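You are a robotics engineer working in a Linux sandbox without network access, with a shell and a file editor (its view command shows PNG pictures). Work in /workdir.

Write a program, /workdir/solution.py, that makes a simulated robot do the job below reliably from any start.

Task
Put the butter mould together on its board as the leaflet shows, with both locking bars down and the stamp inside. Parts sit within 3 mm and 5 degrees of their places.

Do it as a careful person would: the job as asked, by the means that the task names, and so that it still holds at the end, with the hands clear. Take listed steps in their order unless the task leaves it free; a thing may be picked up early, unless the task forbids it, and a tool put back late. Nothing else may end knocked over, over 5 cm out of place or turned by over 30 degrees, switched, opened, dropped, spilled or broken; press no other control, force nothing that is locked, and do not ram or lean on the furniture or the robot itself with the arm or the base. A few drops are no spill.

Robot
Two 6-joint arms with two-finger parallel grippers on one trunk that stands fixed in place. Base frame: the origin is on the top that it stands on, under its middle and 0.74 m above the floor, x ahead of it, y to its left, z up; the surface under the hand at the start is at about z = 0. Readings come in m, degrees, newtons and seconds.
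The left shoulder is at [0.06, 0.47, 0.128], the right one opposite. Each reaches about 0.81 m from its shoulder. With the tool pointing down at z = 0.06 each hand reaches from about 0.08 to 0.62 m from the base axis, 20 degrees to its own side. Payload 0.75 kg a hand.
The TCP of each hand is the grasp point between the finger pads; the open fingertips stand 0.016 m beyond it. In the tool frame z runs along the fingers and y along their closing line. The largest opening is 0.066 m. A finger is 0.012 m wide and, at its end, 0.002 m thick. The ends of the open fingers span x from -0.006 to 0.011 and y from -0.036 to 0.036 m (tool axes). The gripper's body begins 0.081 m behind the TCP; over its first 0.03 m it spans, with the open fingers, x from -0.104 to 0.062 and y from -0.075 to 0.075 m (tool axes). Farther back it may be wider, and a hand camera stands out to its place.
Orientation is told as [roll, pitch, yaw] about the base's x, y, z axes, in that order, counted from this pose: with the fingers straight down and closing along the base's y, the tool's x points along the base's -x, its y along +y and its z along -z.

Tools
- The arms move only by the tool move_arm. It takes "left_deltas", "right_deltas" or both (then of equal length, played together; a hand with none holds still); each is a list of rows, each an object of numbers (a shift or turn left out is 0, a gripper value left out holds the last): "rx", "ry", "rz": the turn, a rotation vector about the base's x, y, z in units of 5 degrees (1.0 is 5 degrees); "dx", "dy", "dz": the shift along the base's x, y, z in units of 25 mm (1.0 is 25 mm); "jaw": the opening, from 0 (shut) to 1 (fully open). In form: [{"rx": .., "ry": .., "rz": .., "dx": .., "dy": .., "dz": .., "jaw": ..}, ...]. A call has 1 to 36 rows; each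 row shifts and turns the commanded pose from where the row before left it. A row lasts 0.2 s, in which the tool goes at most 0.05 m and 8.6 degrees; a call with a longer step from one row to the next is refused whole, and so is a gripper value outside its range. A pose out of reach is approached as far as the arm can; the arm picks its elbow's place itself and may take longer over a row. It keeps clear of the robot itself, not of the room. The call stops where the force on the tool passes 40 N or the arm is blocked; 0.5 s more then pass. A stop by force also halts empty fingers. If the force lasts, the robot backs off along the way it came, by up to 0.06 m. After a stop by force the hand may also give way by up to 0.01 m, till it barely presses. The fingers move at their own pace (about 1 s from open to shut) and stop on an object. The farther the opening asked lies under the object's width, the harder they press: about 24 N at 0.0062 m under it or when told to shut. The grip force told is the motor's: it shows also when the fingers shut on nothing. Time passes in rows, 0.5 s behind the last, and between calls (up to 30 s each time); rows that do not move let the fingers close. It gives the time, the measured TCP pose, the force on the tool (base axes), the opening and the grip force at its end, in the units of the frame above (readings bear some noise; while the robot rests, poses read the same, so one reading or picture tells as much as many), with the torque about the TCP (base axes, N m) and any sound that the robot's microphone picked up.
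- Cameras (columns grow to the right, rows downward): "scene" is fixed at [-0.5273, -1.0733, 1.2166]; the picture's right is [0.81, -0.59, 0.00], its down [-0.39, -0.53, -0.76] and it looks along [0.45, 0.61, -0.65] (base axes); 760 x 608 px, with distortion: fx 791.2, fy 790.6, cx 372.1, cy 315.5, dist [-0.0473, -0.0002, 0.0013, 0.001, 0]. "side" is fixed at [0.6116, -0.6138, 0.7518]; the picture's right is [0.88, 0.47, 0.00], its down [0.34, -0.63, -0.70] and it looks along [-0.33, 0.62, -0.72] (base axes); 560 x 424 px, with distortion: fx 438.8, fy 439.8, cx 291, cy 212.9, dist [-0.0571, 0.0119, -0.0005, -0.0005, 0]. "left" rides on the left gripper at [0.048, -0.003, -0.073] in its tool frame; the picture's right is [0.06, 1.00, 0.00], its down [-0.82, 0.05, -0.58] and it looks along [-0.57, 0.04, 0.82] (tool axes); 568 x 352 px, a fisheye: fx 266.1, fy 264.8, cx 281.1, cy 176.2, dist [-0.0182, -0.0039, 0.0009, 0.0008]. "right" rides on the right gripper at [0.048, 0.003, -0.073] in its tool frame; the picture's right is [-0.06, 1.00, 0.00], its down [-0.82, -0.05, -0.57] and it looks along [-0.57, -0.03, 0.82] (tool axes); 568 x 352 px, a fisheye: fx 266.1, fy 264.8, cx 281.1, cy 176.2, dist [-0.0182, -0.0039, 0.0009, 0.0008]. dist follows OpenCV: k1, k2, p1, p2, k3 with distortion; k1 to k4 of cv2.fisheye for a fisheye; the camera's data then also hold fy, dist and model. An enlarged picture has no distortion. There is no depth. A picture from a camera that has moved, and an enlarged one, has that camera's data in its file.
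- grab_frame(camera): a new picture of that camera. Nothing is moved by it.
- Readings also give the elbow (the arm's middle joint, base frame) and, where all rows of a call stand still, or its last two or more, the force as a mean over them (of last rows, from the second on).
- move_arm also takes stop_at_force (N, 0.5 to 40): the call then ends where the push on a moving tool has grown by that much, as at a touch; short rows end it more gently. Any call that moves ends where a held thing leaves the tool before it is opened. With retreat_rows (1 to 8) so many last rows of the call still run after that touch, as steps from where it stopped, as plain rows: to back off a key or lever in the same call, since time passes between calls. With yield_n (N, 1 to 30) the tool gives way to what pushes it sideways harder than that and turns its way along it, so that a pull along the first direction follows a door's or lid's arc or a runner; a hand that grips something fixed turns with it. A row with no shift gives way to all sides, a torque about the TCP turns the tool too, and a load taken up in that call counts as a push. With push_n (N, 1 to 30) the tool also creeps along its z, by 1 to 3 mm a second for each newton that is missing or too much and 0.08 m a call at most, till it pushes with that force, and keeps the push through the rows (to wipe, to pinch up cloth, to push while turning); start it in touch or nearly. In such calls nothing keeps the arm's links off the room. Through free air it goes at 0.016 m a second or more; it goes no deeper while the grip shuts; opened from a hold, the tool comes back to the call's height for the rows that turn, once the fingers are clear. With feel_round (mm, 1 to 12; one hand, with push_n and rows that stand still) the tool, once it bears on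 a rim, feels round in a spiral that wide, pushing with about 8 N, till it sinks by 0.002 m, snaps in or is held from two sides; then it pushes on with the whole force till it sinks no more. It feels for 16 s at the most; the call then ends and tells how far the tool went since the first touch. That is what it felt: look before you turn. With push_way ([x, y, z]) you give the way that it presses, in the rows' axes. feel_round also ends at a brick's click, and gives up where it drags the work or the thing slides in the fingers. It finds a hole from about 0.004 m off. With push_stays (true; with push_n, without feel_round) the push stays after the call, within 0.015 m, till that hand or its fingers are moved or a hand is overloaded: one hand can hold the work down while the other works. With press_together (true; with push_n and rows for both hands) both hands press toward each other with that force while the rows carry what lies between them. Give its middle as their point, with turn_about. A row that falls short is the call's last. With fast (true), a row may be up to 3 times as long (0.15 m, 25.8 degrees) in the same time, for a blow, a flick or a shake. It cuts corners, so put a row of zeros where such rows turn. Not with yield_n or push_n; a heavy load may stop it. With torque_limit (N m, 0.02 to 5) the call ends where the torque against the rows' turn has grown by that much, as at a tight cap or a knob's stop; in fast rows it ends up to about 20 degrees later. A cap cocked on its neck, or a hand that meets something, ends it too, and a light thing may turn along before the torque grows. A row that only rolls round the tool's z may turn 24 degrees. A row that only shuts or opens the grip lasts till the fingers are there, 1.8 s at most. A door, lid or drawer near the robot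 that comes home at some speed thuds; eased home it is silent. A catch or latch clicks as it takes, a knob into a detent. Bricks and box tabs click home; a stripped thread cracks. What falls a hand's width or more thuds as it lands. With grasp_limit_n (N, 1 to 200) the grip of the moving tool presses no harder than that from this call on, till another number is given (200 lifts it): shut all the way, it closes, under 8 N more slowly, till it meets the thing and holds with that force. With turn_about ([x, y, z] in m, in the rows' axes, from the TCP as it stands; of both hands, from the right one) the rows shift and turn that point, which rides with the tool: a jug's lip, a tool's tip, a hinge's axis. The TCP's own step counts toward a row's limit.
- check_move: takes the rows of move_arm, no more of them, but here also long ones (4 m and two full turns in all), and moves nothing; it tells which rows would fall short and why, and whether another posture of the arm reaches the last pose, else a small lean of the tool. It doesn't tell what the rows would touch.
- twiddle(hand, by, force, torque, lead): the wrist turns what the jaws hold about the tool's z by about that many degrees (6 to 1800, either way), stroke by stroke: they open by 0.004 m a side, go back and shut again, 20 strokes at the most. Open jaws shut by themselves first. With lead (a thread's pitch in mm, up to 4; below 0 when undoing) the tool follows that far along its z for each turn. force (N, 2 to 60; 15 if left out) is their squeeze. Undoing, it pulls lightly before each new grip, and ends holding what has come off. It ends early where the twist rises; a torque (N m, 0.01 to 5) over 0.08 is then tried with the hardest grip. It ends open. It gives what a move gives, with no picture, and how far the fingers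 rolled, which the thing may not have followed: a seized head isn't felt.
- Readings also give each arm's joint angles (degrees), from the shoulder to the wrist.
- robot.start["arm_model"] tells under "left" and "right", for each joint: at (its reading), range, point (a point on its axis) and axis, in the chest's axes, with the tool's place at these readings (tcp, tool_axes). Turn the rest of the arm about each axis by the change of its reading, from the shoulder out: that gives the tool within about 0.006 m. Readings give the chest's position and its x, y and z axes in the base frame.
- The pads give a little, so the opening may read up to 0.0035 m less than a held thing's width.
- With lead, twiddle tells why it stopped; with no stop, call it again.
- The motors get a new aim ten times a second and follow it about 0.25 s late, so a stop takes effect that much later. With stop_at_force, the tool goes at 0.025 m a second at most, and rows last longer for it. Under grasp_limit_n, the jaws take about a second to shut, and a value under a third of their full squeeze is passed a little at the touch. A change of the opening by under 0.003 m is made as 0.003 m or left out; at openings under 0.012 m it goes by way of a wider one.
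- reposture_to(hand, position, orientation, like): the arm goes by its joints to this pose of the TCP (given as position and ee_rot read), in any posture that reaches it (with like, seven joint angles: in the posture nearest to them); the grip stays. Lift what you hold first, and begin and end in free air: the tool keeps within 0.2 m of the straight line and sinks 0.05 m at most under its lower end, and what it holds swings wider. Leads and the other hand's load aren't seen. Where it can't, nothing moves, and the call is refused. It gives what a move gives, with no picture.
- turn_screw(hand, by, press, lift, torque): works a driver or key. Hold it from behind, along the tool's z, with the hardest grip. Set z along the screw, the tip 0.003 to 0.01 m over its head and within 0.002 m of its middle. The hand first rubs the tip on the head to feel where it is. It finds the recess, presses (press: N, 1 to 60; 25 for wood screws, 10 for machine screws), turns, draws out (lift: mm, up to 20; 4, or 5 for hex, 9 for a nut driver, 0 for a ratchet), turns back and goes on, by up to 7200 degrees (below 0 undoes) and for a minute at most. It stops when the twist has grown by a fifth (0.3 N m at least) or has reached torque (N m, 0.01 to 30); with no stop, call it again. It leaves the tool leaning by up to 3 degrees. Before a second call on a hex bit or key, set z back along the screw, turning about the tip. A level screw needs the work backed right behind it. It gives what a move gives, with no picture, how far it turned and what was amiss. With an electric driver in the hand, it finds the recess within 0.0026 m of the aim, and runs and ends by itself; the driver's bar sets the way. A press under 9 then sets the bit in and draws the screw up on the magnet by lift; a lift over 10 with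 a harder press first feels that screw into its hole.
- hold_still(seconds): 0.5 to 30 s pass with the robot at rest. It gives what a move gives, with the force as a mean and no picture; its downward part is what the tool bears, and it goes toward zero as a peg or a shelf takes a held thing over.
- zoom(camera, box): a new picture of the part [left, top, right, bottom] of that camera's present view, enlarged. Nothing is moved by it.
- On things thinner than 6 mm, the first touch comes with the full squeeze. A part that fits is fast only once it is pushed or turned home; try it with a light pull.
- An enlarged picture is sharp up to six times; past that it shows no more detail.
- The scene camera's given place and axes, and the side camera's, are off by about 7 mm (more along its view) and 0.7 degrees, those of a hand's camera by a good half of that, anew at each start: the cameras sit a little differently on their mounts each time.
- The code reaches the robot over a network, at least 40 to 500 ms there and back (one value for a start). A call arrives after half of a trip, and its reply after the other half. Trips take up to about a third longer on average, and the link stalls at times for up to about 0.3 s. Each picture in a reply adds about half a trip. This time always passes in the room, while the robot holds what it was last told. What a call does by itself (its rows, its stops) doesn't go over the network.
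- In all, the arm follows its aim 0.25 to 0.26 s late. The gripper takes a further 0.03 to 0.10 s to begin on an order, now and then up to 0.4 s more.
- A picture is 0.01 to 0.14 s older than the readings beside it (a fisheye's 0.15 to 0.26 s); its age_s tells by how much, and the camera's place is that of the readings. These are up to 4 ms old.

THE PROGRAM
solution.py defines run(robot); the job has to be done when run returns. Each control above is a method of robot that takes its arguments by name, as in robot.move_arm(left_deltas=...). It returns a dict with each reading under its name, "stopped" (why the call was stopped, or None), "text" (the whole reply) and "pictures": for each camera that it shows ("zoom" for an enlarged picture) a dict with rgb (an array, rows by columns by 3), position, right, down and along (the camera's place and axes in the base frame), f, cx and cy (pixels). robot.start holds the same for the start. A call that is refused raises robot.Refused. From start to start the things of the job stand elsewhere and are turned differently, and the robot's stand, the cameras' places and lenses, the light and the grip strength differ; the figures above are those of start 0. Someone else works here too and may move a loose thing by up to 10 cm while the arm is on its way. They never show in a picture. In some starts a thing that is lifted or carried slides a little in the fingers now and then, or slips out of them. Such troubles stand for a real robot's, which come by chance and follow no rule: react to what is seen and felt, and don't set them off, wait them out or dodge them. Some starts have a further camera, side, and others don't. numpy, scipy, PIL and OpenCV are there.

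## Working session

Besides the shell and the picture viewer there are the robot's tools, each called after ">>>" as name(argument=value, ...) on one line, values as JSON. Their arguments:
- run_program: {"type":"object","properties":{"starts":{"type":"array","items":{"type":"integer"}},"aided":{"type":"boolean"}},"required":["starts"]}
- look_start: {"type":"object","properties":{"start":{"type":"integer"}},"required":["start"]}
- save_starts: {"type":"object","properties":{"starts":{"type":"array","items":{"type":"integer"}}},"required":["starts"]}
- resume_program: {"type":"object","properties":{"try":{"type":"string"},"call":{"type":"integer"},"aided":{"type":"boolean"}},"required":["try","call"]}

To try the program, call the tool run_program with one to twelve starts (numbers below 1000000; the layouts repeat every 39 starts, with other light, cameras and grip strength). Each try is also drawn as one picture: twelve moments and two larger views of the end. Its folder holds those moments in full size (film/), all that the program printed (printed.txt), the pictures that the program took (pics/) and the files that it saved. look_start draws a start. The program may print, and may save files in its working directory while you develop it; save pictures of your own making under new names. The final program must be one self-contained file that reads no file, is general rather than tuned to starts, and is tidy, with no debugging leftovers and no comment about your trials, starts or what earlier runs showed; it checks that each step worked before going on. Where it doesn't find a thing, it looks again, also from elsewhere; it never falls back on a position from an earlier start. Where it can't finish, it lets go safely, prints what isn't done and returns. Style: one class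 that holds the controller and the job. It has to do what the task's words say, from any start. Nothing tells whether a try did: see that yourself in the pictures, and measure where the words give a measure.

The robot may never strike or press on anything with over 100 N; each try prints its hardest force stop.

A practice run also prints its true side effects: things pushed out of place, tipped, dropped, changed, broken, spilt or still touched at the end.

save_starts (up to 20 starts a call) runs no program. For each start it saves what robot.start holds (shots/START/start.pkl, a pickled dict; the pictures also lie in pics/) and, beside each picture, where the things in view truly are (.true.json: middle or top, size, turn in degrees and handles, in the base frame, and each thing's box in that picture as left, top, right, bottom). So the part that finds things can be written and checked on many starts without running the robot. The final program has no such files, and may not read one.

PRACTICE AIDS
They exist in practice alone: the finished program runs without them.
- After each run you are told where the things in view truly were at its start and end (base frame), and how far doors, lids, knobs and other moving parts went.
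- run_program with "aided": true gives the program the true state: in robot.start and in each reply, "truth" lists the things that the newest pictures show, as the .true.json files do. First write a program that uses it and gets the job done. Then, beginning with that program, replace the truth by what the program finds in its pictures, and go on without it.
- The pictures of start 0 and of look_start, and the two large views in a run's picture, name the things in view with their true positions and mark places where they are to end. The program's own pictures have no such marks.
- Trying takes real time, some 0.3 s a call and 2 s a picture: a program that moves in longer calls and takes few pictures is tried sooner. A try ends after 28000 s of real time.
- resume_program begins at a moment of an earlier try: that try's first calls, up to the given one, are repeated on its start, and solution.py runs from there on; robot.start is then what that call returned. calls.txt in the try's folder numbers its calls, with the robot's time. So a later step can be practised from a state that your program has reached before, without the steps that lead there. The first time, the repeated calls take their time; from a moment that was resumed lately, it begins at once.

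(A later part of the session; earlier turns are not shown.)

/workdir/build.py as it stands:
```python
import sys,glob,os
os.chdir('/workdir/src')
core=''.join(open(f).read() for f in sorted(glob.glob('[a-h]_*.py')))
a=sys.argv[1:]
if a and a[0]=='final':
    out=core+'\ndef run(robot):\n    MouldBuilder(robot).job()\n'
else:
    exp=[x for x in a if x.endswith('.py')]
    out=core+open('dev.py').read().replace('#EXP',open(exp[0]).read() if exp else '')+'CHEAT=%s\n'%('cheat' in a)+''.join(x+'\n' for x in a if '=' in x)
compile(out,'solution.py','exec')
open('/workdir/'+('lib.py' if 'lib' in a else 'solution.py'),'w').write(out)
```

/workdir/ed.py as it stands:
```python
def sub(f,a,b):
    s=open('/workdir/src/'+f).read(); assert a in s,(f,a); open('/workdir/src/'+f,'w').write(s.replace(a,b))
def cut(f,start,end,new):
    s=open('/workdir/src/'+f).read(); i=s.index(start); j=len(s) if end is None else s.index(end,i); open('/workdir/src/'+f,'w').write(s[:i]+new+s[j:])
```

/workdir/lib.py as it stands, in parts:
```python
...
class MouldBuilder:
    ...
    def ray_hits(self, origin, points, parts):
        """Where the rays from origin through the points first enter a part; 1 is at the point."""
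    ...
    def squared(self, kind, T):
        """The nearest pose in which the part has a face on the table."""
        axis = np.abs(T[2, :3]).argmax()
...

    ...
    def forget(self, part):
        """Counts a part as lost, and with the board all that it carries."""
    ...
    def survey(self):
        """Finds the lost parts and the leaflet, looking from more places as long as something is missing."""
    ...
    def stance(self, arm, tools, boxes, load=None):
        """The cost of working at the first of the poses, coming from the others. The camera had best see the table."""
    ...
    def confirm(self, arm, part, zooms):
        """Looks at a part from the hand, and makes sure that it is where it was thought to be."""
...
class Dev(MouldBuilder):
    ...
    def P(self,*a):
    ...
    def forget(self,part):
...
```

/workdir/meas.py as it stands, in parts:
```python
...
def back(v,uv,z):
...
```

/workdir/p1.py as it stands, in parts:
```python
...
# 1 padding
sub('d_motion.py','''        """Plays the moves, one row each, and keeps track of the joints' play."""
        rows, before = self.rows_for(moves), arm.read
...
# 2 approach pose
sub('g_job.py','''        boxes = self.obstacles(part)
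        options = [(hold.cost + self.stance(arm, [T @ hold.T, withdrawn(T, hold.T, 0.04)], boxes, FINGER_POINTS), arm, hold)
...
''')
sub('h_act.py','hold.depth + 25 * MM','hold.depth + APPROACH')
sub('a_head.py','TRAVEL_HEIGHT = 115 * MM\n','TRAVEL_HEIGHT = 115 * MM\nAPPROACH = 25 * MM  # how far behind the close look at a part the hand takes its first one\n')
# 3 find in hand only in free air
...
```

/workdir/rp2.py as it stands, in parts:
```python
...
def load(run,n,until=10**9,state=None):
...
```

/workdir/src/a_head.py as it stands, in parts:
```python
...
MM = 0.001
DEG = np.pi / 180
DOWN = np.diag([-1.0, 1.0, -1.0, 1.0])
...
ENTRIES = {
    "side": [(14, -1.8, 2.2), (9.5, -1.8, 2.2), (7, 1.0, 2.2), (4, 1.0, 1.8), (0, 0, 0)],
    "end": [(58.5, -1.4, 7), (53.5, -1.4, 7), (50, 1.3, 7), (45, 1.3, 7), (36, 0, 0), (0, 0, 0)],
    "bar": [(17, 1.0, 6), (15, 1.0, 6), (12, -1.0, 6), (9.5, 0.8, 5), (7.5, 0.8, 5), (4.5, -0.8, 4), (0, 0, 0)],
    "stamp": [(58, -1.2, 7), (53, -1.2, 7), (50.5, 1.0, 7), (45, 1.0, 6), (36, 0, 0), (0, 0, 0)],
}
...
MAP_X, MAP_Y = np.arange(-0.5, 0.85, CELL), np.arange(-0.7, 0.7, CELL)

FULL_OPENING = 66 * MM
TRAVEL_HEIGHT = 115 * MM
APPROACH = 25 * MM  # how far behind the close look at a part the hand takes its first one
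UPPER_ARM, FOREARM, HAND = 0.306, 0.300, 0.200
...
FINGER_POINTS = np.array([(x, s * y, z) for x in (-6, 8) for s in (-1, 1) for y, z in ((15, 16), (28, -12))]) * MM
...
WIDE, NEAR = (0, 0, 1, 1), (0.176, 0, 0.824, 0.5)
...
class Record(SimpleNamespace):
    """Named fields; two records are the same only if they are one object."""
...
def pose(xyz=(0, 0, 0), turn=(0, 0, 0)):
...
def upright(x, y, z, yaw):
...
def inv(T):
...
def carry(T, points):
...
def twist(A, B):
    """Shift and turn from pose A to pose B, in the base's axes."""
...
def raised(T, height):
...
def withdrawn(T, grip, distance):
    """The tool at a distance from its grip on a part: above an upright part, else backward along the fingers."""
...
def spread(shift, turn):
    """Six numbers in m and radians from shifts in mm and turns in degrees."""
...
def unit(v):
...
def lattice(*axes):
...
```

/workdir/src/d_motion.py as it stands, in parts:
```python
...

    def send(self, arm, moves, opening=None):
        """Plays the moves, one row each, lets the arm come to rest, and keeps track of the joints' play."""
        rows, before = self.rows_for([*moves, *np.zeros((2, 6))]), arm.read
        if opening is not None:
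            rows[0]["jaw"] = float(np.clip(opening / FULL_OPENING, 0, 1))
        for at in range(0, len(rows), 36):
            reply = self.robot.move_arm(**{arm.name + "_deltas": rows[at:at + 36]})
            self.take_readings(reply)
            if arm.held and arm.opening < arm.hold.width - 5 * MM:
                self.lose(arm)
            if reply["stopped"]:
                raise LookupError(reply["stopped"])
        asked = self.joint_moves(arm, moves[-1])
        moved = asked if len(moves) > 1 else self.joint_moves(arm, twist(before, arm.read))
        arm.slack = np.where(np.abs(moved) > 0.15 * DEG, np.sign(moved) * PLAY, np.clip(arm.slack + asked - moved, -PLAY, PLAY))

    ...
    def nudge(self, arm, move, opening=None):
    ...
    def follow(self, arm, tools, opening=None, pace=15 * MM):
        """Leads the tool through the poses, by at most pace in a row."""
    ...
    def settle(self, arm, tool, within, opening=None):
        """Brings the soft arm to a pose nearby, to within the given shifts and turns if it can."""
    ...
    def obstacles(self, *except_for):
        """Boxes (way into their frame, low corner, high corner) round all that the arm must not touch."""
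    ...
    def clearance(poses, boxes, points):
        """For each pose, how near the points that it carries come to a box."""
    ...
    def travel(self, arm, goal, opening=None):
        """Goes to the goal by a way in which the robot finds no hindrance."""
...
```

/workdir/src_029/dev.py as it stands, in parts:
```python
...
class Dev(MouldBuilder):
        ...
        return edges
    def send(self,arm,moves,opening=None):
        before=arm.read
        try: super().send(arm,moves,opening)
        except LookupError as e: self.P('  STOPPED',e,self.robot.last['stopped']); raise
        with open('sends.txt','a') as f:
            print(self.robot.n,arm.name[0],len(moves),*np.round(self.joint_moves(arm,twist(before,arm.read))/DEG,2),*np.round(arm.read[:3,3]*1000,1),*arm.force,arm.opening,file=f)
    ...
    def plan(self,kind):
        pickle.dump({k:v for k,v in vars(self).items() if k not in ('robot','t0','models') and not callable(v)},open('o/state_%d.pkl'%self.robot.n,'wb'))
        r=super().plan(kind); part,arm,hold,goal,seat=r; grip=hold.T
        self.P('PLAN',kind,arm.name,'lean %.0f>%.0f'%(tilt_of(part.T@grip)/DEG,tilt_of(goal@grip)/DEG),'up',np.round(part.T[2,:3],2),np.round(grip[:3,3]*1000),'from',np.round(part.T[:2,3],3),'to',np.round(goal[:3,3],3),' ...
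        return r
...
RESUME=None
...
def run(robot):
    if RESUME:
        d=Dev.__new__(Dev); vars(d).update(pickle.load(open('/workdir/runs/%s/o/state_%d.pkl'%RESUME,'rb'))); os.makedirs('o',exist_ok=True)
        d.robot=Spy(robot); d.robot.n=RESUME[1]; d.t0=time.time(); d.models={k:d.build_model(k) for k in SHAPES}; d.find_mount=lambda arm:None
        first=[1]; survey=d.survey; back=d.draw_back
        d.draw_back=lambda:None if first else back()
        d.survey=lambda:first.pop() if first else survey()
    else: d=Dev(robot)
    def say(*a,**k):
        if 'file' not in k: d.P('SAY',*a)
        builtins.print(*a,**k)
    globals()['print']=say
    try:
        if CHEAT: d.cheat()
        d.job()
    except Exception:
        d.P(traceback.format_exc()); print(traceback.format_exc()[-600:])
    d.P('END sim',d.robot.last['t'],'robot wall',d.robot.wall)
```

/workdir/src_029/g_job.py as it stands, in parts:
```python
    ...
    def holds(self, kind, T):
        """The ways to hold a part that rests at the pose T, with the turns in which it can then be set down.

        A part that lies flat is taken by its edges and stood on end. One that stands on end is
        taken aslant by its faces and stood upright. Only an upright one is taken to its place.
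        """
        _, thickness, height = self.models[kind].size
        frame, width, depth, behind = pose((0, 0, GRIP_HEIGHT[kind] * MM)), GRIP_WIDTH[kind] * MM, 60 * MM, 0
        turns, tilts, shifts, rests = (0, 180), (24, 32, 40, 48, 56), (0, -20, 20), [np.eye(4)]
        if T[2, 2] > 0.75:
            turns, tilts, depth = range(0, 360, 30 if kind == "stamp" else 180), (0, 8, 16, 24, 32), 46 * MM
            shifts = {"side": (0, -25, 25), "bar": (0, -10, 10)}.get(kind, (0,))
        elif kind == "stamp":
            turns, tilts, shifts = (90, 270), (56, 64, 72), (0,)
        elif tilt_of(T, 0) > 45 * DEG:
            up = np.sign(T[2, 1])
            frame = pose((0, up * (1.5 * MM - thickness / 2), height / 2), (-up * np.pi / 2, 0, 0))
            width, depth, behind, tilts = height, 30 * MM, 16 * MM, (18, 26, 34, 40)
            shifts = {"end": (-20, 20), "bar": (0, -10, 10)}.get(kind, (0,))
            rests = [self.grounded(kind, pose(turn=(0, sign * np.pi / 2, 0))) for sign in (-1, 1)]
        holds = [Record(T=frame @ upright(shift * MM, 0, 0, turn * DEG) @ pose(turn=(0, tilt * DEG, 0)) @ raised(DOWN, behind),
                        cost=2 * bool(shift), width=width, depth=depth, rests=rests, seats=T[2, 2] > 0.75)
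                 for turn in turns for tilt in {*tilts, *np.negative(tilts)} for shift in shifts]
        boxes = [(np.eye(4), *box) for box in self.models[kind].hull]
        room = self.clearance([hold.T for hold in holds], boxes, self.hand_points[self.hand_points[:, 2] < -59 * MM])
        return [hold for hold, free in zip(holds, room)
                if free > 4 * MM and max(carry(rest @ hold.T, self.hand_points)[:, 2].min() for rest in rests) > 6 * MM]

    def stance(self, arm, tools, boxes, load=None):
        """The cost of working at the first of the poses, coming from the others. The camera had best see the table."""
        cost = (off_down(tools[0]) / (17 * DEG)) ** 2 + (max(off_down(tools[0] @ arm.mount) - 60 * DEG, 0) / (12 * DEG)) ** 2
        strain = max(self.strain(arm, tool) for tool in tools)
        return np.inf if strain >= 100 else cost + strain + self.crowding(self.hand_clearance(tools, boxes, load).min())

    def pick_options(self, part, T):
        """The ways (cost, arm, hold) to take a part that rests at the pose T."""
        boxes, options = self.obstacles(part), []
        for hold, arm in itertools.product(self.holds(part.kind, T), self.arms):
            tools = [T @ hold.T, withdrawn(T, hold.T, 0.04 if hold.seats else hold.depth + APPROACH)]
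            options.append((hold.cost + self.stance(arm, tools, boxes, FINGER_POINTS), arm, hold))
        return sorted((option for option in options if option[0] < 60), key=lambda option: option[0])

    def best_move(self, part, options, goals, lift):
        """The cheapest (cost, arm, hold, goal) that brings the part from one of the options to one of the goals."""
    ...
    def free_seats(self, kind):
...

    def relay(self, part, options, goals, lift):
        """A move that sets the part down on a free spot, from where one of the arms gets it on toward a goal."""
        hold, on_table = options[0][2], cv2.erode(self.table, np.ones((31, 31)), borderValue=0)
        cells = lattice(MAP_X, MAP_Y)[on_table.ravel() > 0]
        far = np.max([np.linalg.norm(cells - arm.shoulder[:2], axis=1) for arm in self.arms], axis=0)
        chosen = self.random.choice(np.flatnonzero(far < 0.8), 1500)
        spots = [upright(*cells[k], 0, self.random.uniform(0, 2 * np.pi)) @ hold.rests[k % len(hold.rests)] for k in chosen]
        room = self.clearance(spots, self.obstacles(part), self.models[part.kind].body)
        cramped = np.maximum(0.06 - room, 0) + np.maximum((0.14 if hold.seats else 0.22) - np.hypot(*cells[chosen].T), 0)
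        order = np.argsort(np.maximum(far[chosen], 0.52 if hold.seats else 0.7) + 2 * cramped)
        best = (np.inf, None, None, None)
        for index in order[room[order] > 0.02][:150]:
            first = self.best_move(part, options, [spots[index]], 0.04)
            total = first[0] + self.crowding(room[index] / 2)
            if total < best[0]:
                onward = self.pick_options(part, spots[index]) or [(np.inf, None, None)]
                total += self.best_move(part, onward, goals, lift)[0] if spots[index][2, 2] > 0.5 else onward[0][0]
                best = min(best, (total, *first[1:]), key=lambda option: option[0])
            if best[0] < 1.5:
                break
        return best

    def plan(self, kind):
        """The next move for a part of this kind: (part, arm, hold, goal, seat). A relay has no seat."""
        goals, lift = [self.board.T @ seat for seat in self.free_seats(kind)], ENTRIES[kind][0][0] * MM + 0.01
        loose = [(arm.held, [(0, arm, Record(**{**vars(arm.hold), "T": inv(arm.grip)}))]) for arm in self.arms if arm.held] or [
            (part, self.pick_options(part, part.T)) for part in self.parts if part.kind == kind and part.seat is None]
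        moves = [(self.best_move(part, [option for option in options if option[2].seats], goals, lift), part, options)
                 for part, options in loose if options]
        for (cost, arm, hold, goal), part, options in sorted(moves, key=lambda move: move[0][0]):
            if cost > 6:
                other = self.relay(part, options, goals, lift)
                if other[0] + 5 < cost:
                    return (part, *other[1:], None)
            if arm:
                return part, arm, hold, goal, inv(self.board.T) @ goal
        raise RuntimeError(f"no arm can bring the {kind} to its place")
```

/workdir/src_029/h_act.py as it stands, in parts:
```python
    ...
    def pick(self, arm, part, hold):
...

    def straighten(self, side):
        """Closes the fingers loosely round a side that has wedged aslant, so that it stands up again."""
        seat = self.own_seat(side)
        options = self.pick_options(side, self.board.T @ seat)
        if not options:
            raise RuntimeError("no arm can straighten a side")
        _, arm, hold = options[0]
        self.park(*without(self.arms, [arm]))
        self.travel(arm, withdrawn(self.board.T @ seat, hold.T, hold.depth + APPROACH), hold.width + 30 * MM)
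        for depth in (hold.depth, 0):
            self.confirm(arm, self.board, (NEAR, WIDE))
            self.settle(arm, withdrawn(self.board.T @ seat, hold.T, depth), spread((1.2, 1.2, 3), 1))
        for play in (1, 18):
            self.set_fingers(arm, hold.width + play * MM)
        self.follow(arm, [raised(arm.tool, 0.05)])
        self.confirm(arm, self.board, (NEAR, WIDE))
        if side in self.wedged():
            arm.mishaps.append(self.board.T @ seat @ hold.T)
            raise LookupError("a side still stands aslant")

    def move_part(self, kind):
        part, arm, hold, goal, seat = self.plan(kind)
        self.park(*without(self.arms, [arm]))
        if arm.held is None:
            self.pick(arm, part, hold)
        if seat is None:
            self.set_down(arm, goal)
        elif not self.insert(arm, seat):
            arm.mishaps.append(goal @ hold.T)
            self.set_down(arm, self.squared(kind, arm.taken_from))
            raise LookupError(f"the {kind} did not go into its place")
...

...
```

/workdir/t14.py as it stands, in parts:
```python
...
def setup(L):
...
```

```bash
cd /workdir && cat mc1.txt mc2.txt | awk '{n++; if($5>0)o++; split($0,a,"cost "); split(a[2],b," "); if(b[1]=="inf"||b[1]+0>20||b[2]+0>20){bad++; print}} END{print n,"overlap",o,"bad",bad}'
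```

```text
6 bar flat overlaps 4 room 5 at (0.074,-0.066,-96) cost 40.1 17.9 clear -22 3s
12 end flat overlaps 0 room 48 at (0.213,-0.253,54) cost 4.0 25.6 clear 9 2s
12 bar flat overlaps 2 room 5 at (0.341,-0.112,45) cost 30.3 25.3 clear -1 3s
16 side flat overlaps 1 room 1 at (0.191,0.382,89) cost 29.1 10.9 clear 3 3s
16 end flat overlaps 0 room 11 at (0.085,0.056,83) cost 37.9 25.3 clear -21 2s
16 stamp flat overlaps 0 room 3 at (0.367,0.301,86) cost 28.3 33.9 clear -2 7s
18 end flat overlaps 1 room 0 at (0.153,-0.131,58) cost 2.2 35.9 clear 36 4s
20 end flat overlaps 0 room 42 at (0.276,-0.116,64) cost 35.0 9.7 clear -9 2s
20 bar flat overlaps 1 room 42 at (0.148,-0.002,69) cost 8.3 26.4 clear 7 5s
32 end flat overlaps 0 room 9 at (0.209,-0.172,41) cost 28.3 14.6 clear 2 3s
1 end flat overlaps 0 room 42 at (0.088,-0.168,-36) cost 4.9 24.9 clear 6 2s
3 bar flat overlaps 3 room 2 at (0.074,-0.037,78) cost 42.1 18.0 clear -19 2s
5 end flat overlaps 0 room 3 at (0.406,-0.224,-41) cost 4.5 24.8 clear 8 2s
9 end flat overlaps 0 room 14 at (0.132,-0.255,-103) cost 37.5 8.7 clear -9 4s
11 bar flat overlaps 0 room 9 at (0.440,-0.059,171) cost 31.4 11.3 clear -6 6s
11 bar flat overlaps 0 room 1 at (0.074,-0.000,102) cost 32.5 25.2 clear -11 3s
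23 end flat overlaps 1 room 8 at (0.269,-0.271,52) cost 33.2 13.0 clear -8 2s
25 stamp flat overlaps 0 room 13 at (0.148,0.136,-137) cost 38.0 11.3 clear -9 3s
29 end flat overlaps 0 room 70 at (0.374,-0.431,14) cost 46.2 13.3 clear -29 2s
29 bar flat overlaps 0 room 63 at (0.364,-0.174,27) cost 3.4 25.3 clear 37 4s
31 end flat overlaps 0 room 3 at (0.225,-0.104,86) cost 27.9 13.0 clear 5 5s
31 bar flat overlaps 0 room 33 at (0.147,0.028,-83) cost 3.7 25.0 clear 19 4s
33 end flat overlaps 1 room 12 at (0.222,-0.242,-35) cost 4.0 25.6 clear 9 3s
289 overlap 69 bad 23
```

```bash
cd /workdir && cat > src/dev_exp10.py <<'E'
def job(self):
    part=[p for p in self.parts if p.kind=='side' and p.seat is None][0]; arm=self.arms[0]
    for press,x,way in ((4,0.085,(0.07,-0.03)),(7,0.085,(0.05,-0.03)),(3,0.0,(0.0,0.05)),(5,0.0,(0.04,0.0))):
        mid=carry(part.T,np.array([0,0,.03])); ax=part.T[:3,0]*np.sign(part.T[0,0])
        p=mid+ax*x; p[2]=0.016+0.016
        tool=min((upright(*p,a*DEG)@DOWN for a in range(0,360,20)),key=lambda t:self.stance(arm,[t,raised(t,.06)],self.obstacles(part),FINGER_POINTS))
        self.travel(arm,raised(tool,0.06),0); self.confirm(arm,part,(NEAR,WIDE))
        self.settle(arm,raised(tool,0.012),spread(2,2)); self.nudge(arm,np.r_[0,0,-2*MM,0,0,0]); base=arm.force[2]
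        for _ in range(14):
            self.nudge(arm,np.r_[0,0,-2*MM,0,0,0]); self.P('down',arm.tool[2,3],arm.force)
            if arm.force[2]-base>press: break
        a=arm.tool[:3,3].copy()
        for k in range(4):
            self.send(arm,[np.r_[way,0,0,0,0]/12]*3); self.P('drag',np.round((arm.tool[:3,3]-a)*1000,1),arm.force)
        self.follow(arm,[raised(arm.tool,0.08)],0.04)
        self.forget(part); self.survey()
        self.P('MOVED',np.round((carry(part.T,np.array([0,0,.03]))-mid)*1000,1),'asked',way)
Dev.job=job
E
python3 build.py dev_exp10.py "RESUME=('028_start154',80)"
```

```text
(no output)
```

>>> resume_program(try="028_start154", call=80)

```text
start 154: the program ran to its end; ended at 132 s after 24 calls; force stops 0; side effects: none; picture: runs/030_start154/film.png
truly, at the start (base frame, m): mould board middle [0.216, 0.058, 0.011], turned -7.0 degrees; grooved mould side middle [0.067, 0.305, 0.03], turned -164.0 degrees; mould end middle [0.276, -0.129, 0.026], turned -95.0 degrees; notched locking bar middle [0.458, 0.154, 0.014], turned 163.0 degrees; grooved mould side middle [0.339, 0.364, 0.03], turned 94.0 degrees; mould end middle [0.158, -0.094, 0.026], turned -95.0 degrees; notched locking bar middle [0.375, -0.209, 0.014], turned -138.0 degrees; butter stamp middle [0.519, 0.325, 0.042], turned 177.0 degrees; mould leaflet middle [0.63, -0.022, 0.133], turned -91.0 degrees
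truly, at the end (base frame, m): mould board middle [0.215, 0.059, 0.011], turned -7.0 degrees; grooved mould side middle [0.133, 0.303, 0.008], turned -171.0 degrees; mould end middle [0.276, -0.129, 0.026], turned -95.0 degrees; notched locking bar middle [0.458, 0.154, 0.014], turned 163.0 degrees; grooved mould side middle [0.22, 0.097, 0.044], turned 173.0 degrees; mould end middle [0.158, -0.094, 0.026], turned -95.0 degrees; notched locking bar middle [0.375, -0.209, 0.014], turned -138.0 degrees; butter stamp middle [0.519, 0.325, 0.042], turned 177.0 degrees
Traceback (most recent call last):
  File "solution.py", line 1497, in run
    d.job()
    ~~~~~^^
  File "solution.py", line 1466, in job
    self.travel(arm,raised(tool,0.06),0); self.confirm(arm,part,(NEAR,WIDE))
                                          ~~~~~~~~~~~~^^^^^^^^^^^^^^^^^^^^^^
  File "solution.py", line 1137, in confirm
    raise LookupError(f"the {part.kind} is not where it was")
LookupError: the side is not where it was
```

```bash
cd /workdir && cut -c1-200 runs/030_start154/out.txt; ls runs/030_start154/o
```

```text
  85   12   look l 2 d [ -0.20  -3.51   0.19 | -0.55   0.14   0.20]  si0.97
  88   16 down 0.041 [-0.1  0.   0.6]
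  89   17 down 0.039 [ 0.2 -0.6 -0.2]
  90   18 down 0.037 [ 0.  -0.5  0.4]
  91   19 down 0.035 [ 0.7 -0.5  1. ]
  92   20 down 0.033 [-0.8  0.6  0.9]
  93   21 down 0.031 [ 0.1 -0.5  0.3]
  94   22 down 0.029 [ 0.4 -0.6  0.6]
  95   23 down 0.028 [-2.1  1.3 10.7]
  96   25 drag [12.6 -8.2 -0.1] [-10.6   6.7  27.5]
  97   28 drag [ 30.4 -17.   -0.3] [-11.6   6.   29.1]
  98   30 drag [ 47.4 -23.4   0.1] [-10.2   5.2  24.3]
  99   32 drag [ 64.1 -30.8  -0. ] [-11.9   5.6  26.5]
 100   34 FORGET side [0.082 0.301 0.008]
 100   34 MOVED [-0.   0.2  0. ] asked (0.07, -0.03)
 104   38   look l 0 d [  0.00   0.00   0.00 |  0.00   0.00   0.00]  
 104   38 FORGET side [0.082 0.301 0.008]
 104   38 Traceback (most recent call last):
  File "solution.py", line 1497, in run
    d.job()
    ~~~~~^^
  File "solution.py", line 1466, in job
    self.travel(arm,raised(tool,0.06),0); self.confirm(arm,part,(NEAR,WIDE))
                                          ~~~~~~~~~~~~^^^^^^^^^^^^^^^^^^^^^^
  File "solution.py", line 1137, in confirm
    raise LookupError(f"the {part.kind} is not where it was")
LookupError: the side is not where it was

 104   38 SAY Traceback (most recent call last):
  File "solution.py", line 1497, in run
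    d.job()
    ~~~~~^^
  File "solution.py", line 1466, in job
    self.travel(arm,raised(tool,0.06),0); self.confirm(arm,part,(NEAR,WIDE))
                                          ~~~~~~~~~~~~^^^^^^^^^^^^^^^^^^^^^^
  File "solution.py", line 1137, in confirm
    raise LookupError(f"the {part.kind} is not where it was")
LookupError: the side is not where it was

 104   38 END sim 131.400 robot wall 37.398
0085.jpg
rec.pkl
```

```bash
cd /workdir && python3 - <<'E'
from ed import *
sub('g_job.py','''    def stance(self, arm, tools''','''    def presses(self, part):
        """The ways to press the shut fingertips on a part, as holds of no width."""
        holds = []
        for share in (0, -0.4, 0.4):
            above = carry(raised(part.T, 0.2), self.models[part.kind].size * [share, 0, 0.5])
            top = above - [0, 0, 0.2 * self.ray_hits(above, above - [[0, 0, 0.2]], [part])[0]]
            holds += [inv(part.T) @ upright(*top, turn) @ pose(turn=(0, tilt, 0)) @ raised(DOWN, FINGERTIP)
                      for turn, tilt in lattice(range(0, 360, 45), (0, -20, 20)) * DEG]
        return [Record(T=T, cost=0, width=0, depth=25 * MM, seats=False) for T in holds]

    def stance(self, arm, tools''')
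sub('g_job.py','''    def pick_options(self, part, T):
        """The ways (cost, arm, hold) to take a part that rests at the pose T."""
        boxes, options = self.obstacles(part), []
        for hold, arm in itertools.product(self.holds(part.kind, T), self.arms):''','''    def pick_options(self, part, T, holds=None):
        """The ways (cost, arm, hold) to take a part that rests at the pose T, the cheapest first."""
        boxes, options = self.obstacles(part), []
        for hold, arm in itertools.product(holds or self.holds(part.kind, T), self.arms):''')
sub('g_job.py',"width, depth, behind, tilts = height, 30 * MM, 16 * MM, (18, 26, 34, 40)","width, depth, behind, tilts = height, 30 * MM, FINGERTIP, (18, 26, 34, 40)")
sub('a_head.py',"FULL_OPENING = 66 * MM\n","FULL_OPENING = 66 * MM\nFINGERTIP = 16 * MM  # how far the fingers reach beyond the TCP\n")
sub('g_job.py','''    def relay(self, part, options, goals, lift):
        """A move that sets the part down on a free spot, from where one of the arms gets it on toward a goal."""
        hold, on_table = options[0][2], cv2.erode(self.table, np.ones((31, 31)), borderValue=0)
        cells = lattice(MAP_X, MAP_Y)[on_table.ravel() > 0]
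''','''    def inner_cells(self):
        """The places of the map that are well within the table's edges."""
        return lattice(MAP_X, MAP_Y)[cv2.erode(self.table, np.ones((31, 31)), borderValue=0).ravel() > 0]

    def haul(self, part):
        """A move that draws a part over the table, led by the fingertips on it, to where it can be taken."""
        model, boxes = self.models[part.kind], self.obstacles(part)
        middle = carry(part.T, model.size * [0, 0, 0.5])[:2]
        options, ways = self.pick_options(part, part.T, self.presses(part)), self.inner_cells() - middle
        best = (np.inf, None, None, None)
        for way in self.random.permutation(ways[np.abs(np.hypot(*ways.T) - 0.08) < 0.04])[:40]:
            path = [pose((*way * share, 0)) @ part.T for share in np.linspace(0, 1, 8)]
            room = self.clearance(path, boxes, model.body)
            leading = [option for option in options if unit(way) @ ((part.T @ option[2].T)[:2, 3] - middle) > -10 * MM]
            first = self.best_move(part, leading, path[-1:], 0.04)
            if first[0] < best[0] and room.min() > min(room[0], 10 * MM) - 2 * MM:
                onward = self.pick_options(part, self.squared(part.kind, path[-1])) or [(np.inf, None, None)]
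                best = min(best, (first[0] + onward[0][0], *first[1:]), key=lambda option: option[0])
        return best

    def relay(self, part, options, goals, lift):
        """A move that sets the part down on a free spot, from where one of the arms gets it on toward a goal."""
        hold, cells = options[0][2], self.inner_cells()
''')
cut('g_job.py',"    def plan(self, kind):",None,'''    def plan(self, kind):
        """The next move for a part of this kind: (part, arm, hold, goal, seat). Only its last move has a seat."""
        goals, lift = [self.board.T @ seat for seat in self.free_seats(kind)], ENTRIES[kind][0][0] * MM + 0.01
        held = [(arm.held, [(0, arm, Record(**{**vars(arm.hold), "T": inv(arm.grip)}))]) for arm in self.arms if arm.held]
        loose = [part for part in self.parts if part.kind == kind and part.seat is None]
        moves = [(self.best_move(part, [option for option in options if option[2].seats], goals, lift), part, options)
                 for part, options in held or [(part, self.pick_options(part, part.T)) for part in loose]]
        for move, part, options in sorted(moves, key=lambda item: item[0][0]):
            direct = move
            if move[0] > 6 and options:
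                other = self.relay(part, options, goals, lift)
                move = other if other[0] + 5 < move[0] else move
            taking = min((option[0] for option in options if option[1:] == move[1:3]), default=np.inf)
            if taking > 15 and not held:
                other = self.haul(part)
                move = other if other[0] + 5 < taking else move
            if move[1]:
                return (part, *move[1:], inv(self.board.T) @ move[3] if move is direct else None)
        raise RuntimeError(f"no arm can bring the {kind} to its place")

''')
sub('d_motion.py','''    def send(self, arm, moves, opening=None):''','''    def send(self, arm, moves, opening=None, **manner):''')
sub('d_motion.py','''rows[at:at + 36]})''','''rows[at:at + 36]}, **manner)''')
sub('dev.py','''    def send(self,arm,moves,opening=None):''','''    def send(self,arm,moves,opening=None,**k):''')
sub('dev.py','''super().send(arm,moves,opening)''','''super().send(arm,moves,opening,**k)''')
sub('dev.py',"'RELAY' if seat is None else ''","'DRAG' if not hold.width else 'RELAY' if seat is None else ''")
sub('dev.py',"        d.survey=lambda:first.pop() if first else survey()","        d.survey=lambda:first.pop() if first else survey()\n        d.began=lambda:first.clear()")
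sub('h_act.py','''    def straighten(self, side):''','''    def drag(self, arm, part, hold, goal):
        """Presses the shut fingertips on a part and draws it to the goal. It may turn on the way, so it is found anew."""
        self.travel(arm, withdrawn(part.T, hold.T, hold.depth + APPROACH), 0)
        self.confirm(arm, part, (NEAR, WIDE))
        self.settle(arm, withdrawn(part.T, hold.T, 5 * MM), spread(2, 2))
        self.send(arm, np.zeros((6, 6)), push_n=6)
        self.send(arm, [twist(part.T, goal) / 14] * 14, push_n=6)
        self.follow(arm, [raised(arm.tool, 0.1)], 30 * MM)
        self.forget(part)
        self.survey()

    def straighten(self, side):''')
sub('h_act.py','''        if arm.held is None:
            self.pick(arm, part, hold)
''','''        if hold.width == 0:
            return self.drag(arm, part, hold, goal)
        if arm.held is None:
            self.pick(arm, part, hold)
''')
E
python3 build.py lib && cat > mc3.py <<'E'
from t14 import *
cases=[c for f in ('mc1.pkl','mc2.pkl') if os.path.exists(f) for c in pickle.load(open(f,'rb'))]
for L,kind,parts,i,c in [c for c in cases if c[4]>15][int(sys.argv[1])::2]:
    m=setup(L); m.parts=[Record(kind=k,T=T,seat=s) for k,T,s in parts]; m.board=[p for p in m.parts if p.kind=='board'][0]; part=m.parts[i]
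    for p in m.parts:
        if p.kind==kind and p.seat is None and p is not part: p.seat=pose((9,9,9))
    s=''
    for _ in range(3):
        t=time.time()
        try: p,a,h,g,seat=m.plan(kind)
        except RuntimeError as e: s+=str(e); break
        T=p.T; c1=m.stance(a,[T@h.T,withdrawn(T,h.T,0.04 if h.seats else h.depth+APPROACH)],m.obstacles(part),FINGER_POINTS)
        s+=' %s c%.0f %.0fs'%('pick' if h.width else 'drag%s'%np.round((g-T)[:2,3]*1000),c1,time.time()-t)
        if h.width: break
        p.T=g
    print(L,kind,'%.0f'%c,s,flush=True)
E
export OMP_NUM_THREADS=1; python3 mc3.py 0 & python3 mc3.py 1; wait
```

```text
12 bar 30  drag[-21. -84.] c0 4s pick c5 4s
6 bar 40  drag[ 26. -74.] c0 5s pick c7 3s
16 end 38  drag[47. 84.] c0 4s pick c8 3s
16 side 29  drag[ 45. -82.] c0 3s pick c6 4s
20 end 35  drag[ 88. -56.] c0 5s pick c5 5s
16 stamp 28  drag[-67.  63.] c0 9s pick c7 6s
3 bar 42  drag[  2. -99.] c3 4s drag[-96. -28.] c0 6s pick c5 3s
32 end 28  drag[-117.   -0.] c0 5s pick c8 3s
9 end 37  drag[-116.  -25.] c0 5s pick c5 2s
11 bar 31  drag[ -20. -113.] c1 7s pick c5 8s
11 bar 32  drag[ 90. -28.] c2 5s pick c9 6s
23 end 33  drag[  -9. -109.] c0 4s pick c6 2s
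25 stamp 38  drag[ 64. 100.] c0 3s pick c7 1s
29 end 46  drag[-114.  -13.] c0 4s pick c5 2s
31 end 28  drag[-85.  -8.] c0 7s pick c6 3s
```

```bash
cd /workdir && python3 - <<'E'
from ed import *
sub('dev.py',"""        d.draw_back=lambda:None if first else back()
        d.survey=lambda:first.pop() if first else survey()
        d.began=lambda:first.clear()
""","""        d.draw_back=lambda:None if d.robot.n==RESUME[1] else back()
        d.survey=lambda:None if d.robot.n==RESUME[1] and not d.lost else survey()
""")
E
python3 build.py "RESUME=('028_start154',80)" SETBACKS=14
```

```text
(no output)
```

>>> resume_program(try="028_start154", call=80)

```text
start 154: the program ran to its end; ended at 929 s after 643 calls; force stops 0; side effects: none; picture: runs/031_start154/film.png
truly, at the start (base frame, m): mould board middle [0.216, 0.058, 0.011], turned -7.0 degrees; grooved mould side middle [0.067, 0.305, 0.03], turned -164.0 degrees; mould end middle [0.276, -0.129, 0.026], turned -95.0 degrees; notched locking bar middle [0.458, 0.154, 0.014], turned 163.0 degrees; grooved mould side middle [0.339, 0.364, 0.03], turned 94.0 degrees; mould end middle [0.158, -0.094, 0.026], turned -95.0 degrees; notched locking bar middle [0.375, -0.209, 0.014], turned -138.0 degrees; butter stamp middle [0.519, 0.325, 0.042], turned 177.0 degrees; mould leaflet middle [0.63, -0.022, 0.133], turned -91.0 degrees
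truly, at the end (base frame, m): mould board middle [0.218, 0.058, 0.011], turned -7.0 degrees; grooved mould side middle [0.214, 0.021, 0.044], turned -7.0 degrees; mould end middle [0.162, 0.065, 0.048], turned -6.0 degrees; notched locking bar middle [0.135, 0.068, 0.07], turned 174.0 degrees; grooved mould side middle [0.222, 0.096, 0.044], turned 174.0 degrees; mould end middle [0.274, 0.052, 0.048], turned -6.0 degrees; notched locking bar middle [0.3, 0.049, 0.07], turned 174.0 degrees; butter stamp middle [0.218, 0.059, 0.064], turned 174.0 degrees
Looking again: the side slipped out of the fingers.
Looking again: the bar slipped out of the fingers.
Looking again: the bar is not where it was.
Looking again: the left arm finds no way.
The mould is put together.
```

```bash
cd /workdir && grep -v "step\|  look" runs/031_start154/out.txt | cut -c1-200; sed -n 1,12p runs/031_start154/sends.txt
```

```text
  80    1 PLAN side left lean 0>0 up [ 0.  1. -0.] [84. 24. 30.] from [0.082 0.3  ] to [-0.024  0.262  0.008] DRAG
  88   18 FORGET side [0.083 0.3   0.008]
 100   49 SCAN ssssllrrxxx lost ['side'] bo(220,56,-7) en(163,-97,175) en(280,-132,-4) ba(380,-212,132) st(523,323,177) ba(462,152,73)
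 115   94 SCAN ssssllrrxxx lost ['side'] bo(219,56,-7) en(163,-97,175) en(280,-132,-4) ba(379,-212,132) st(523,323,177) ba(462,152,73)
 129  137 SCAN ssssllrrxxx lost ['side'] bo(219,56,-7) en(163,-97,175) en(280,-132,-4) ba(379,-212,132) st(523,323,178) ba(462,152,73)
 145  182 SCAN ssssllrrxxx lost ['side'] bo(219,57,-7) en(163,-97,175) en(280,-131,-4) ba(379,-211,132) st(523,323,177) ba(461,152,73)
 161  232 SCAN ssssllrrxxx lost ['side'] bo(219,56,-7) en(162,-97,175) en(280,-132,-5) ba(379,-212,132) st(523,323,178) ba(461,153,73)
 177  281 SCAN ssssllrrxxxx lost [] bo(219,57,-7) en(162,-96,175) en(279,-131,-4) ba(379,-211,132) st(523,324,177) ba(461,153,73) si(-17,264,-170 up[-0.  1. -0.])
 177  284 PLAN side left lean 34>56 up [-0.  1. -0.] [ 9.  7. 30.] from [-0.017  0.264] to [0.284 0.204 0.105] RELAY
 209  343 SETDOWN [ 1.     0.001 -0.001] low 0.2 [ 1.2 -0.2  4.7]
 214  355 PLAN side left lean 66>24 up [ 1.  0. -0.] [ 0.  0. 41.] from [0.284 0.204] to [0.3   0.224 0.   ] RELAY
 246  413 SETDOWN [-0.006  0.003  1.   ] low -0.6 [-3.1  3.2  7.5]
 251  419 PLAN side left lean 0>0 up [-0. -0.  1.] [ 0.  0. 41.] from [0.298 0.226] to [0.215 0.019 0.014] 
 260  432 FORGET side [0.299 0.227 0.036]
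 260  432   STOPPED the side slipped out of the fingers stopped in row 6 (left hand): the held thing left the tool; the commanded pose is now the measured one
 260  432 SAY Looking again: the side slipped out of the fingers.
 274  455 SCAN llssssrrxxxx lost [] bo(220,56,-7) en(163,-97,175) en(280,-132,-4) ba(380,-212,132) st(523,323,177) ba(462,152,73) si(295,227,157)
 274  456 PLAN side left lean 0>0 up [-0. -0.  1.] [ 0.  0. 41.] from [0.295 0.227] to [0.215 0.018 0.014] 
 312  522 WORK side True calls 18
 315  526 RELEASE [  0.83  -0.40   0.20 | -0.58   0.15  -0.26] [-0.2 -0.3  5.8] board [220.6  55.9]
 320  533 PLAN end right lean 8>8 up [ 0. -0.  1.] [ 0.  0. 38.] from [ 0.28  -0.131] to [0.165 0.062 0.022] 
 369  615 WORK end True calls 25
 372  619 RELEASE [ -0.36   0.28  -0.25 |  0.31  -0.04   0.81] [ 0.  -1.   6.8] board [221.5  55.9]
 377  626 PLAN end right lean 8>8 up [-0.  0.  1.] [ 0.  0. 38.] from [ 0.162 -0.097] to [0.277 0.05  0.022] 
 423  701 WORK end True calls 25
 426  706 RELEASE [ -0.30  -0.26  -0.24 |  0.22   0.35   0.66] [ 0.1 -1.   6.1] board [221.4  56.3]
 431  713 PLAN bar left lean 0>0 up [ 0. -0.  1.] [ 0.  0. 25.] from [0.461 0.153] to [0.139 0.066 0.056] 
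 472  778 WORK bar True calls 16
 475  781 RELEASE [ -0.38  -0.34  -0.06 | -0.65   0.12   0.56] [ 0.9  3.2 10.9] board [220.9  55.7]
 480  788 PLAN bar right lean 16>16 up [0. 0. 1.] [ 0.  0. 25.] from [ 0.379 -0.212] to [0.303 0.046 0.056] 
 494  809 FORGET bar [ 0.381 -0.192  0.125]
 494  809   STOPPED the bar slipped out of the fingers stopped in row 7 (right hand): the held thing left the tool; the commanded pose is now the measured one
 494  809 SAY Looking again: the bar slipped out of the fingers.
 508  828 SCAN rrssssllxxxx lost [] bo(222,55,-7) st(524,323,177) ba(376,-216,133 up[ 0.  1. -0.])
 508  837 PLAN bar right lean 34>56 up [ 0.  1. -0.] [ 9.  7. 14.] from [ 0.376 -0.216] to [ 0.112 -0.212  0.064] RELAY
 511  850 FORGET bar [ 0.376 -0.216  0.008]
 511  850 SAY Looking again: the bar is not where it was.
 524  871 SCAN rrssssllxxxx lost [] bo(221,55,-7) st(524,323,177) ba(335,-155,134 up[ 0.  1. -0.])
 524  881 PLAN bar right lean 34>56 up [ 0.  1. -0.] [ 9.  7. 14.] from [ 0.335 -0.155] to [ 0.048 -0.224  0.064] RELAY
 558  942 SETDOWN [ 1.    -0.002  0.003] low 0.6 [ 1.2 -1.7  7. ]
 563  967 PLAN bar left lean 50>40 up [ 1.  0. -0.] [ 0.  0. 25.] from [ 0.047 -0.226] to [0.308 0.184 0.   ] RELAY
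 585 1020 SAY Looking again: the left arm finds no way.
 596 1038 SCAN sssllxxx lost [] bo(221,56,-7) st(523,323,177) ba(309,183,167 up[ 0.06 -0.01  1.  ])
 596 1040 PLAN bar left lean 36>40 up [ 0.06 -0.01  1.  ] [-1.  0. 24.] from [0.309 0.183] to [0.44 0.08 0.  ] RELAY
 617 1080 SETDOWN [-0.005 -0.004  1.   ] low -1.1 [-0.6  2.5  5.5]
 622 1087 PLAN bar left lean 0>0 up [0. 0. 1.] [ 0.  0. 25.] from [0.441 0.08 ] to [0.304 0.046 0.056] 
 662 1159 WORK bar True calls 19
 665 1162 RELEASE [ -0.10  -0.34  -0.62 | -0.43   0.81   0.58] [-0.9  2.8 10.8] board [221.1  55.2]
 670 1169 PLAN stamp left lean 0>0 up [-0. -0.  1.] [ 0.  0. 73.] from [0.523 0.323] to [0.221 0.055 0.022] 
 712 1241 WORK stamp True calls 23
 715 1245 RELEASE [ -0.73   0.73  -0.30 | -0.00  -0.06   0.34] [ 0.1 -1.4  8.5] board [222.8  55.8]
 720 1253 SAY The mould is put together.
 723 1259 END sim 928.700 robot wall 1055.111
82 l 12 -27.57 11.2 9.9 -0.88 -20.37 -51.35 -8.6 326.0 87.7 1.1 0.7 1.0 0.0
85 l 5 -0.45 9.87 4.86 -0.13 -15.38 -0.81 -11.5 321.1 39.5 0.7 0.3 1.9 0.0
86 l 6 0.0 1.34 0.72 -0.06 -2.06 0.08 -11.5 321.1 32.8 1.4 2.2 10.9 0.0
87 l 14 -11.82 16.98 -19.2 0.42 2.71 -12.24 -114.1 285.6 32.7 2.6 2.0 4.9 0.0
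88 l 8 -0.44 -6.7 -13.9 -0.15 20.6 -0.62 -116.9 287.0 130.9 0.0 -0.2 -0.9 0.03
103 l 38 36.26 82.6 -91.3 0.48 6.09 -102.72 315.0 485.0 244.4 -1.6 -0.8 -1.4 0.03
117 l 16 -45.12 23.0 -12.1 -0.14 -10.33 10.25 227.9 265.7 201.9 0.6 -0.5 0.7 0.03
131 l 16 47.84 20.94 -26.32 -0.17 4.97 -7.31 318.8 493.2 245.6 -0.2 -0.4 -1.1 0.03
133 r 16 47.17 24.24 -12.54 -1.31 -11.41 -6.64 227.9 -261.1 204.1 -0.3 -0.5 0.8 0.0659
147 r 16 -47.97 19.61 -24.85 -0.25 5.08 5.97 318.2 -484.5 246.4 0.2 0.2 -1.6 0.0659
149 l 25 -56.47 53.61 -39.26 -0.77 -13.45 33.68 76.5 203.3 206.8 0.9 -0.5 1.1 0.03
163 l 25 56.88 49.97 -50.57 0.79 0.01 -32.6 320.2 491.2 246.2 -1.8 0.6 -1.3 0.03
```

```bash
cd /workdir && python3 vs.py 031_start154 100 115 && awk '$1>=563 && $1<=600' runs/031_start154/sends.txt; awk '$1>=563 && $1<=600' runs/031_start154/out.txt | cut -c1-200; python3 - <<'E'
import pickle
f=open('/workdir/runs/031_start154/o/rec.pkl','rb')
while 1:
    n,k,a,r=pickle.load(f)
    if 582<=n<=586 and k!='zoom': print(n,k,len(list(a.values())[0]),r['text'][:700])
    if n>586: break
E
```

```text
565 r 28 -49.32 9.48 -35.74 -5.19 -28.86 -61.87 322.7 -485.1 239.5 1.4 0.0 0.6 0.0458
567 l 27 -45.91 101.51 -118.21 13.83 -64.89 -112.94 72.7 -136.7 112.1 0.3 0.6 -0.1 0.0458
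569 l 3 -0.8 2.39 -2.82 2.2 -0.78 -3.81 69.4 -148.7 106.0 0.0 3.0 0.3 0.0308
571 l 2 -0.39 1.12 -1.08 -1.46 -0.65 1.97 65.8 -155.0 104.0 -0.1 2.6 0.8 0.0308
572 l 1 0.13 0.2 -0.48 0.16 0.34 0.17 66.7 -156.2 104.6 -1.0 2.6 0.5 0.0308
573 l 1 0.16 -0.04 0.46 -1.08 0.04 0.51 67.1 -154.7 102.7 0.2 -3.5 0.0 0.0308
576 l 5 -1.63 10.1 -11.74 5.58 -0.1 -6.46 57.2 -192.4 67.5 0.6 3.2 0.8 0.0308
577 l 1 -0.1 0.62 -0.85 0.38 0.16 -0.35 56.3 -194.9 66.0 0.1 3.1 1.2 0.0308
578 l 1 -0.03 -0.04 -0.56 0.42 0.05 -0.89 56.5 -197.0 70.1 -0.4 -0.8 -1.3 0.0308
579 l 1 -0.01 0.02 0.32 -0.47 0.2 1.16 55.3 -195.4 67.6 0.0 -1.6 0.2 0.0308
580 l 1 0.01 -0.03 0.05 -0.24 0.11 0.11 54.9 -195.1 67.6 -0.4 -0.4 -0.3 0.0151
581 l 4 0.0 -1.94 -2.93 5.99 4.85 -6.56 54.7 -194.3 97.4 0.3 0.2 -1.5 0.0151
585 l 26 45.0 -38.18 76.9 134.52 -52.03 7.15 305.8 188.1 97.0 0.1 0.1 1.3 0.0151
586 l 9 0.35 -4.65 -9.56 -7.17 11.5 11.79 307.0 188.0 166.8 0.0 0.0 -1.7 0.0151
598 l 16 6.04 73.6 -108.0 15.64 84.94 46.2 437.2 81.0 59.6 0.2 0.1 1.7 0.0151
 563  948   look r 2 d [ -0.04   0.06  -0.38 |  0.09   0.04   0.04]  ba0.81 bo1.00
 563  967 PLAN bar left lean 50>40 up [ 1.  0. -0.] [ 0.  0. 25.] from [ 0.047 -0.226] to [0.308 0.184 0.   ] RELAY
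 568  994   look l 1 d [ -2.85  -3.18   0.49 | -0.21   0.34  -0.28]  bo1.00 ba1.00
 570  996   look l 1 d [  0.21  -0.01  -0.68 |  0.05  -0.13   0.02]  ba1.00
 575 1001   look l 2 d [ -0.00   0.05  -0.05 |  0.04  -0.05  -0.01]  ba1.00
 583 1011   look l 2 d [  0.00   0.00   0.00 |  0.00   0.00   0.00] grip [  0.54  -0.99   0.02 | -0.01   0.04  -0.87] ba*0.97
 585 1020 SAY Looking again: the left arm finds no way.
 596 1038 SCAN sssllxxx lost [] bo(221,56,-7) st(523,323,177) ba(309,183,167 up[ 0.06 -0.01  1.  ])
 596 1040 PLAN bar left lean 36>40 up [ 0.06 -0.01  1.  ] [-1.  0. 24.] from [0.309 0.183] to [0.44 0.08 0.  ] RELAY
584 check_move 25 every row is in reach
585 move_arm 28 t: 781.8
left_position: [0.3058, 0.1881, 0.097]
left_ee_rot: [0.7, -35.8, -13.8]
left_wrist_force: [0.1, 0.1, 1.3]
left_mean force: [0.18, -0.29, 0.51]
left_torque: [0.04, 0.0, 0.03]
left_grip_width: 0.0151
left_grip_force: 32.7
left_joint angles: [62.8, -3.3, 0.0, 128.2, -44.9, 39.4, 80.8]
left_elbow: [0.0789, 0.4321, 0.4309]
right_position: [0.3224, -0.4857, 0.2402]
right_ee_rot: [1.6, -0.1, -1.6]
right_wrist_force: [-0.5, 0.7, 0.3]
right_mean force: [0.56, 0.19, -0.1]
right_torque: [0.01, 0.01, -0.03]
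right_grip_width: 0.0458
right_grip_force: 0.1
right_joint angles: [-4.6, -18.2, 0.0, 106.6, 1.6, 91.6, -3.0]
right_elbow: [0.0231, -0.4671, 0.432]
left joints allow a turn about the tool's 
586 move_arm 11 t: 784.6
left_position: [0.307, 0.188, 0.1668]
left_ee_rot: [1.1, -35.5, -14.6]
left_wrist_force: [0.0, 0.0, -1.7]
left_mean force: [-0.03, -0.58, -1.47]
left_torque: [0.03, 0.01, 0.03]
left_grip_width: 0.0151
left_grip_force: 32.8
left_joint angles: [62.4, -9.7, 0.0, 120.1, -35.0, 50.5, 66.2]
left_elbow: [0.064, 0.4629, 0.4338]
right_position: [0.3224, -0.4858, 0.2403]
right_ee_rot: [1.6, -0.1, -1.6]
right_wrist_force: [0.7, 0.3, -0.5]
right_mean force: [0.37, 0.36, 0.27]
right_torque: [0.01, 0.02, -0.04]
right_grip_width: 0.0458
right_grip_force: 0.0
right_joint angles: [-4.6, -18.2, 0.0, 106.6, 1.6, 91.6, -3.0]
right_elbow: [0.0231, -0.4671, 0.432]
left joints allow a turn about the tool'
```

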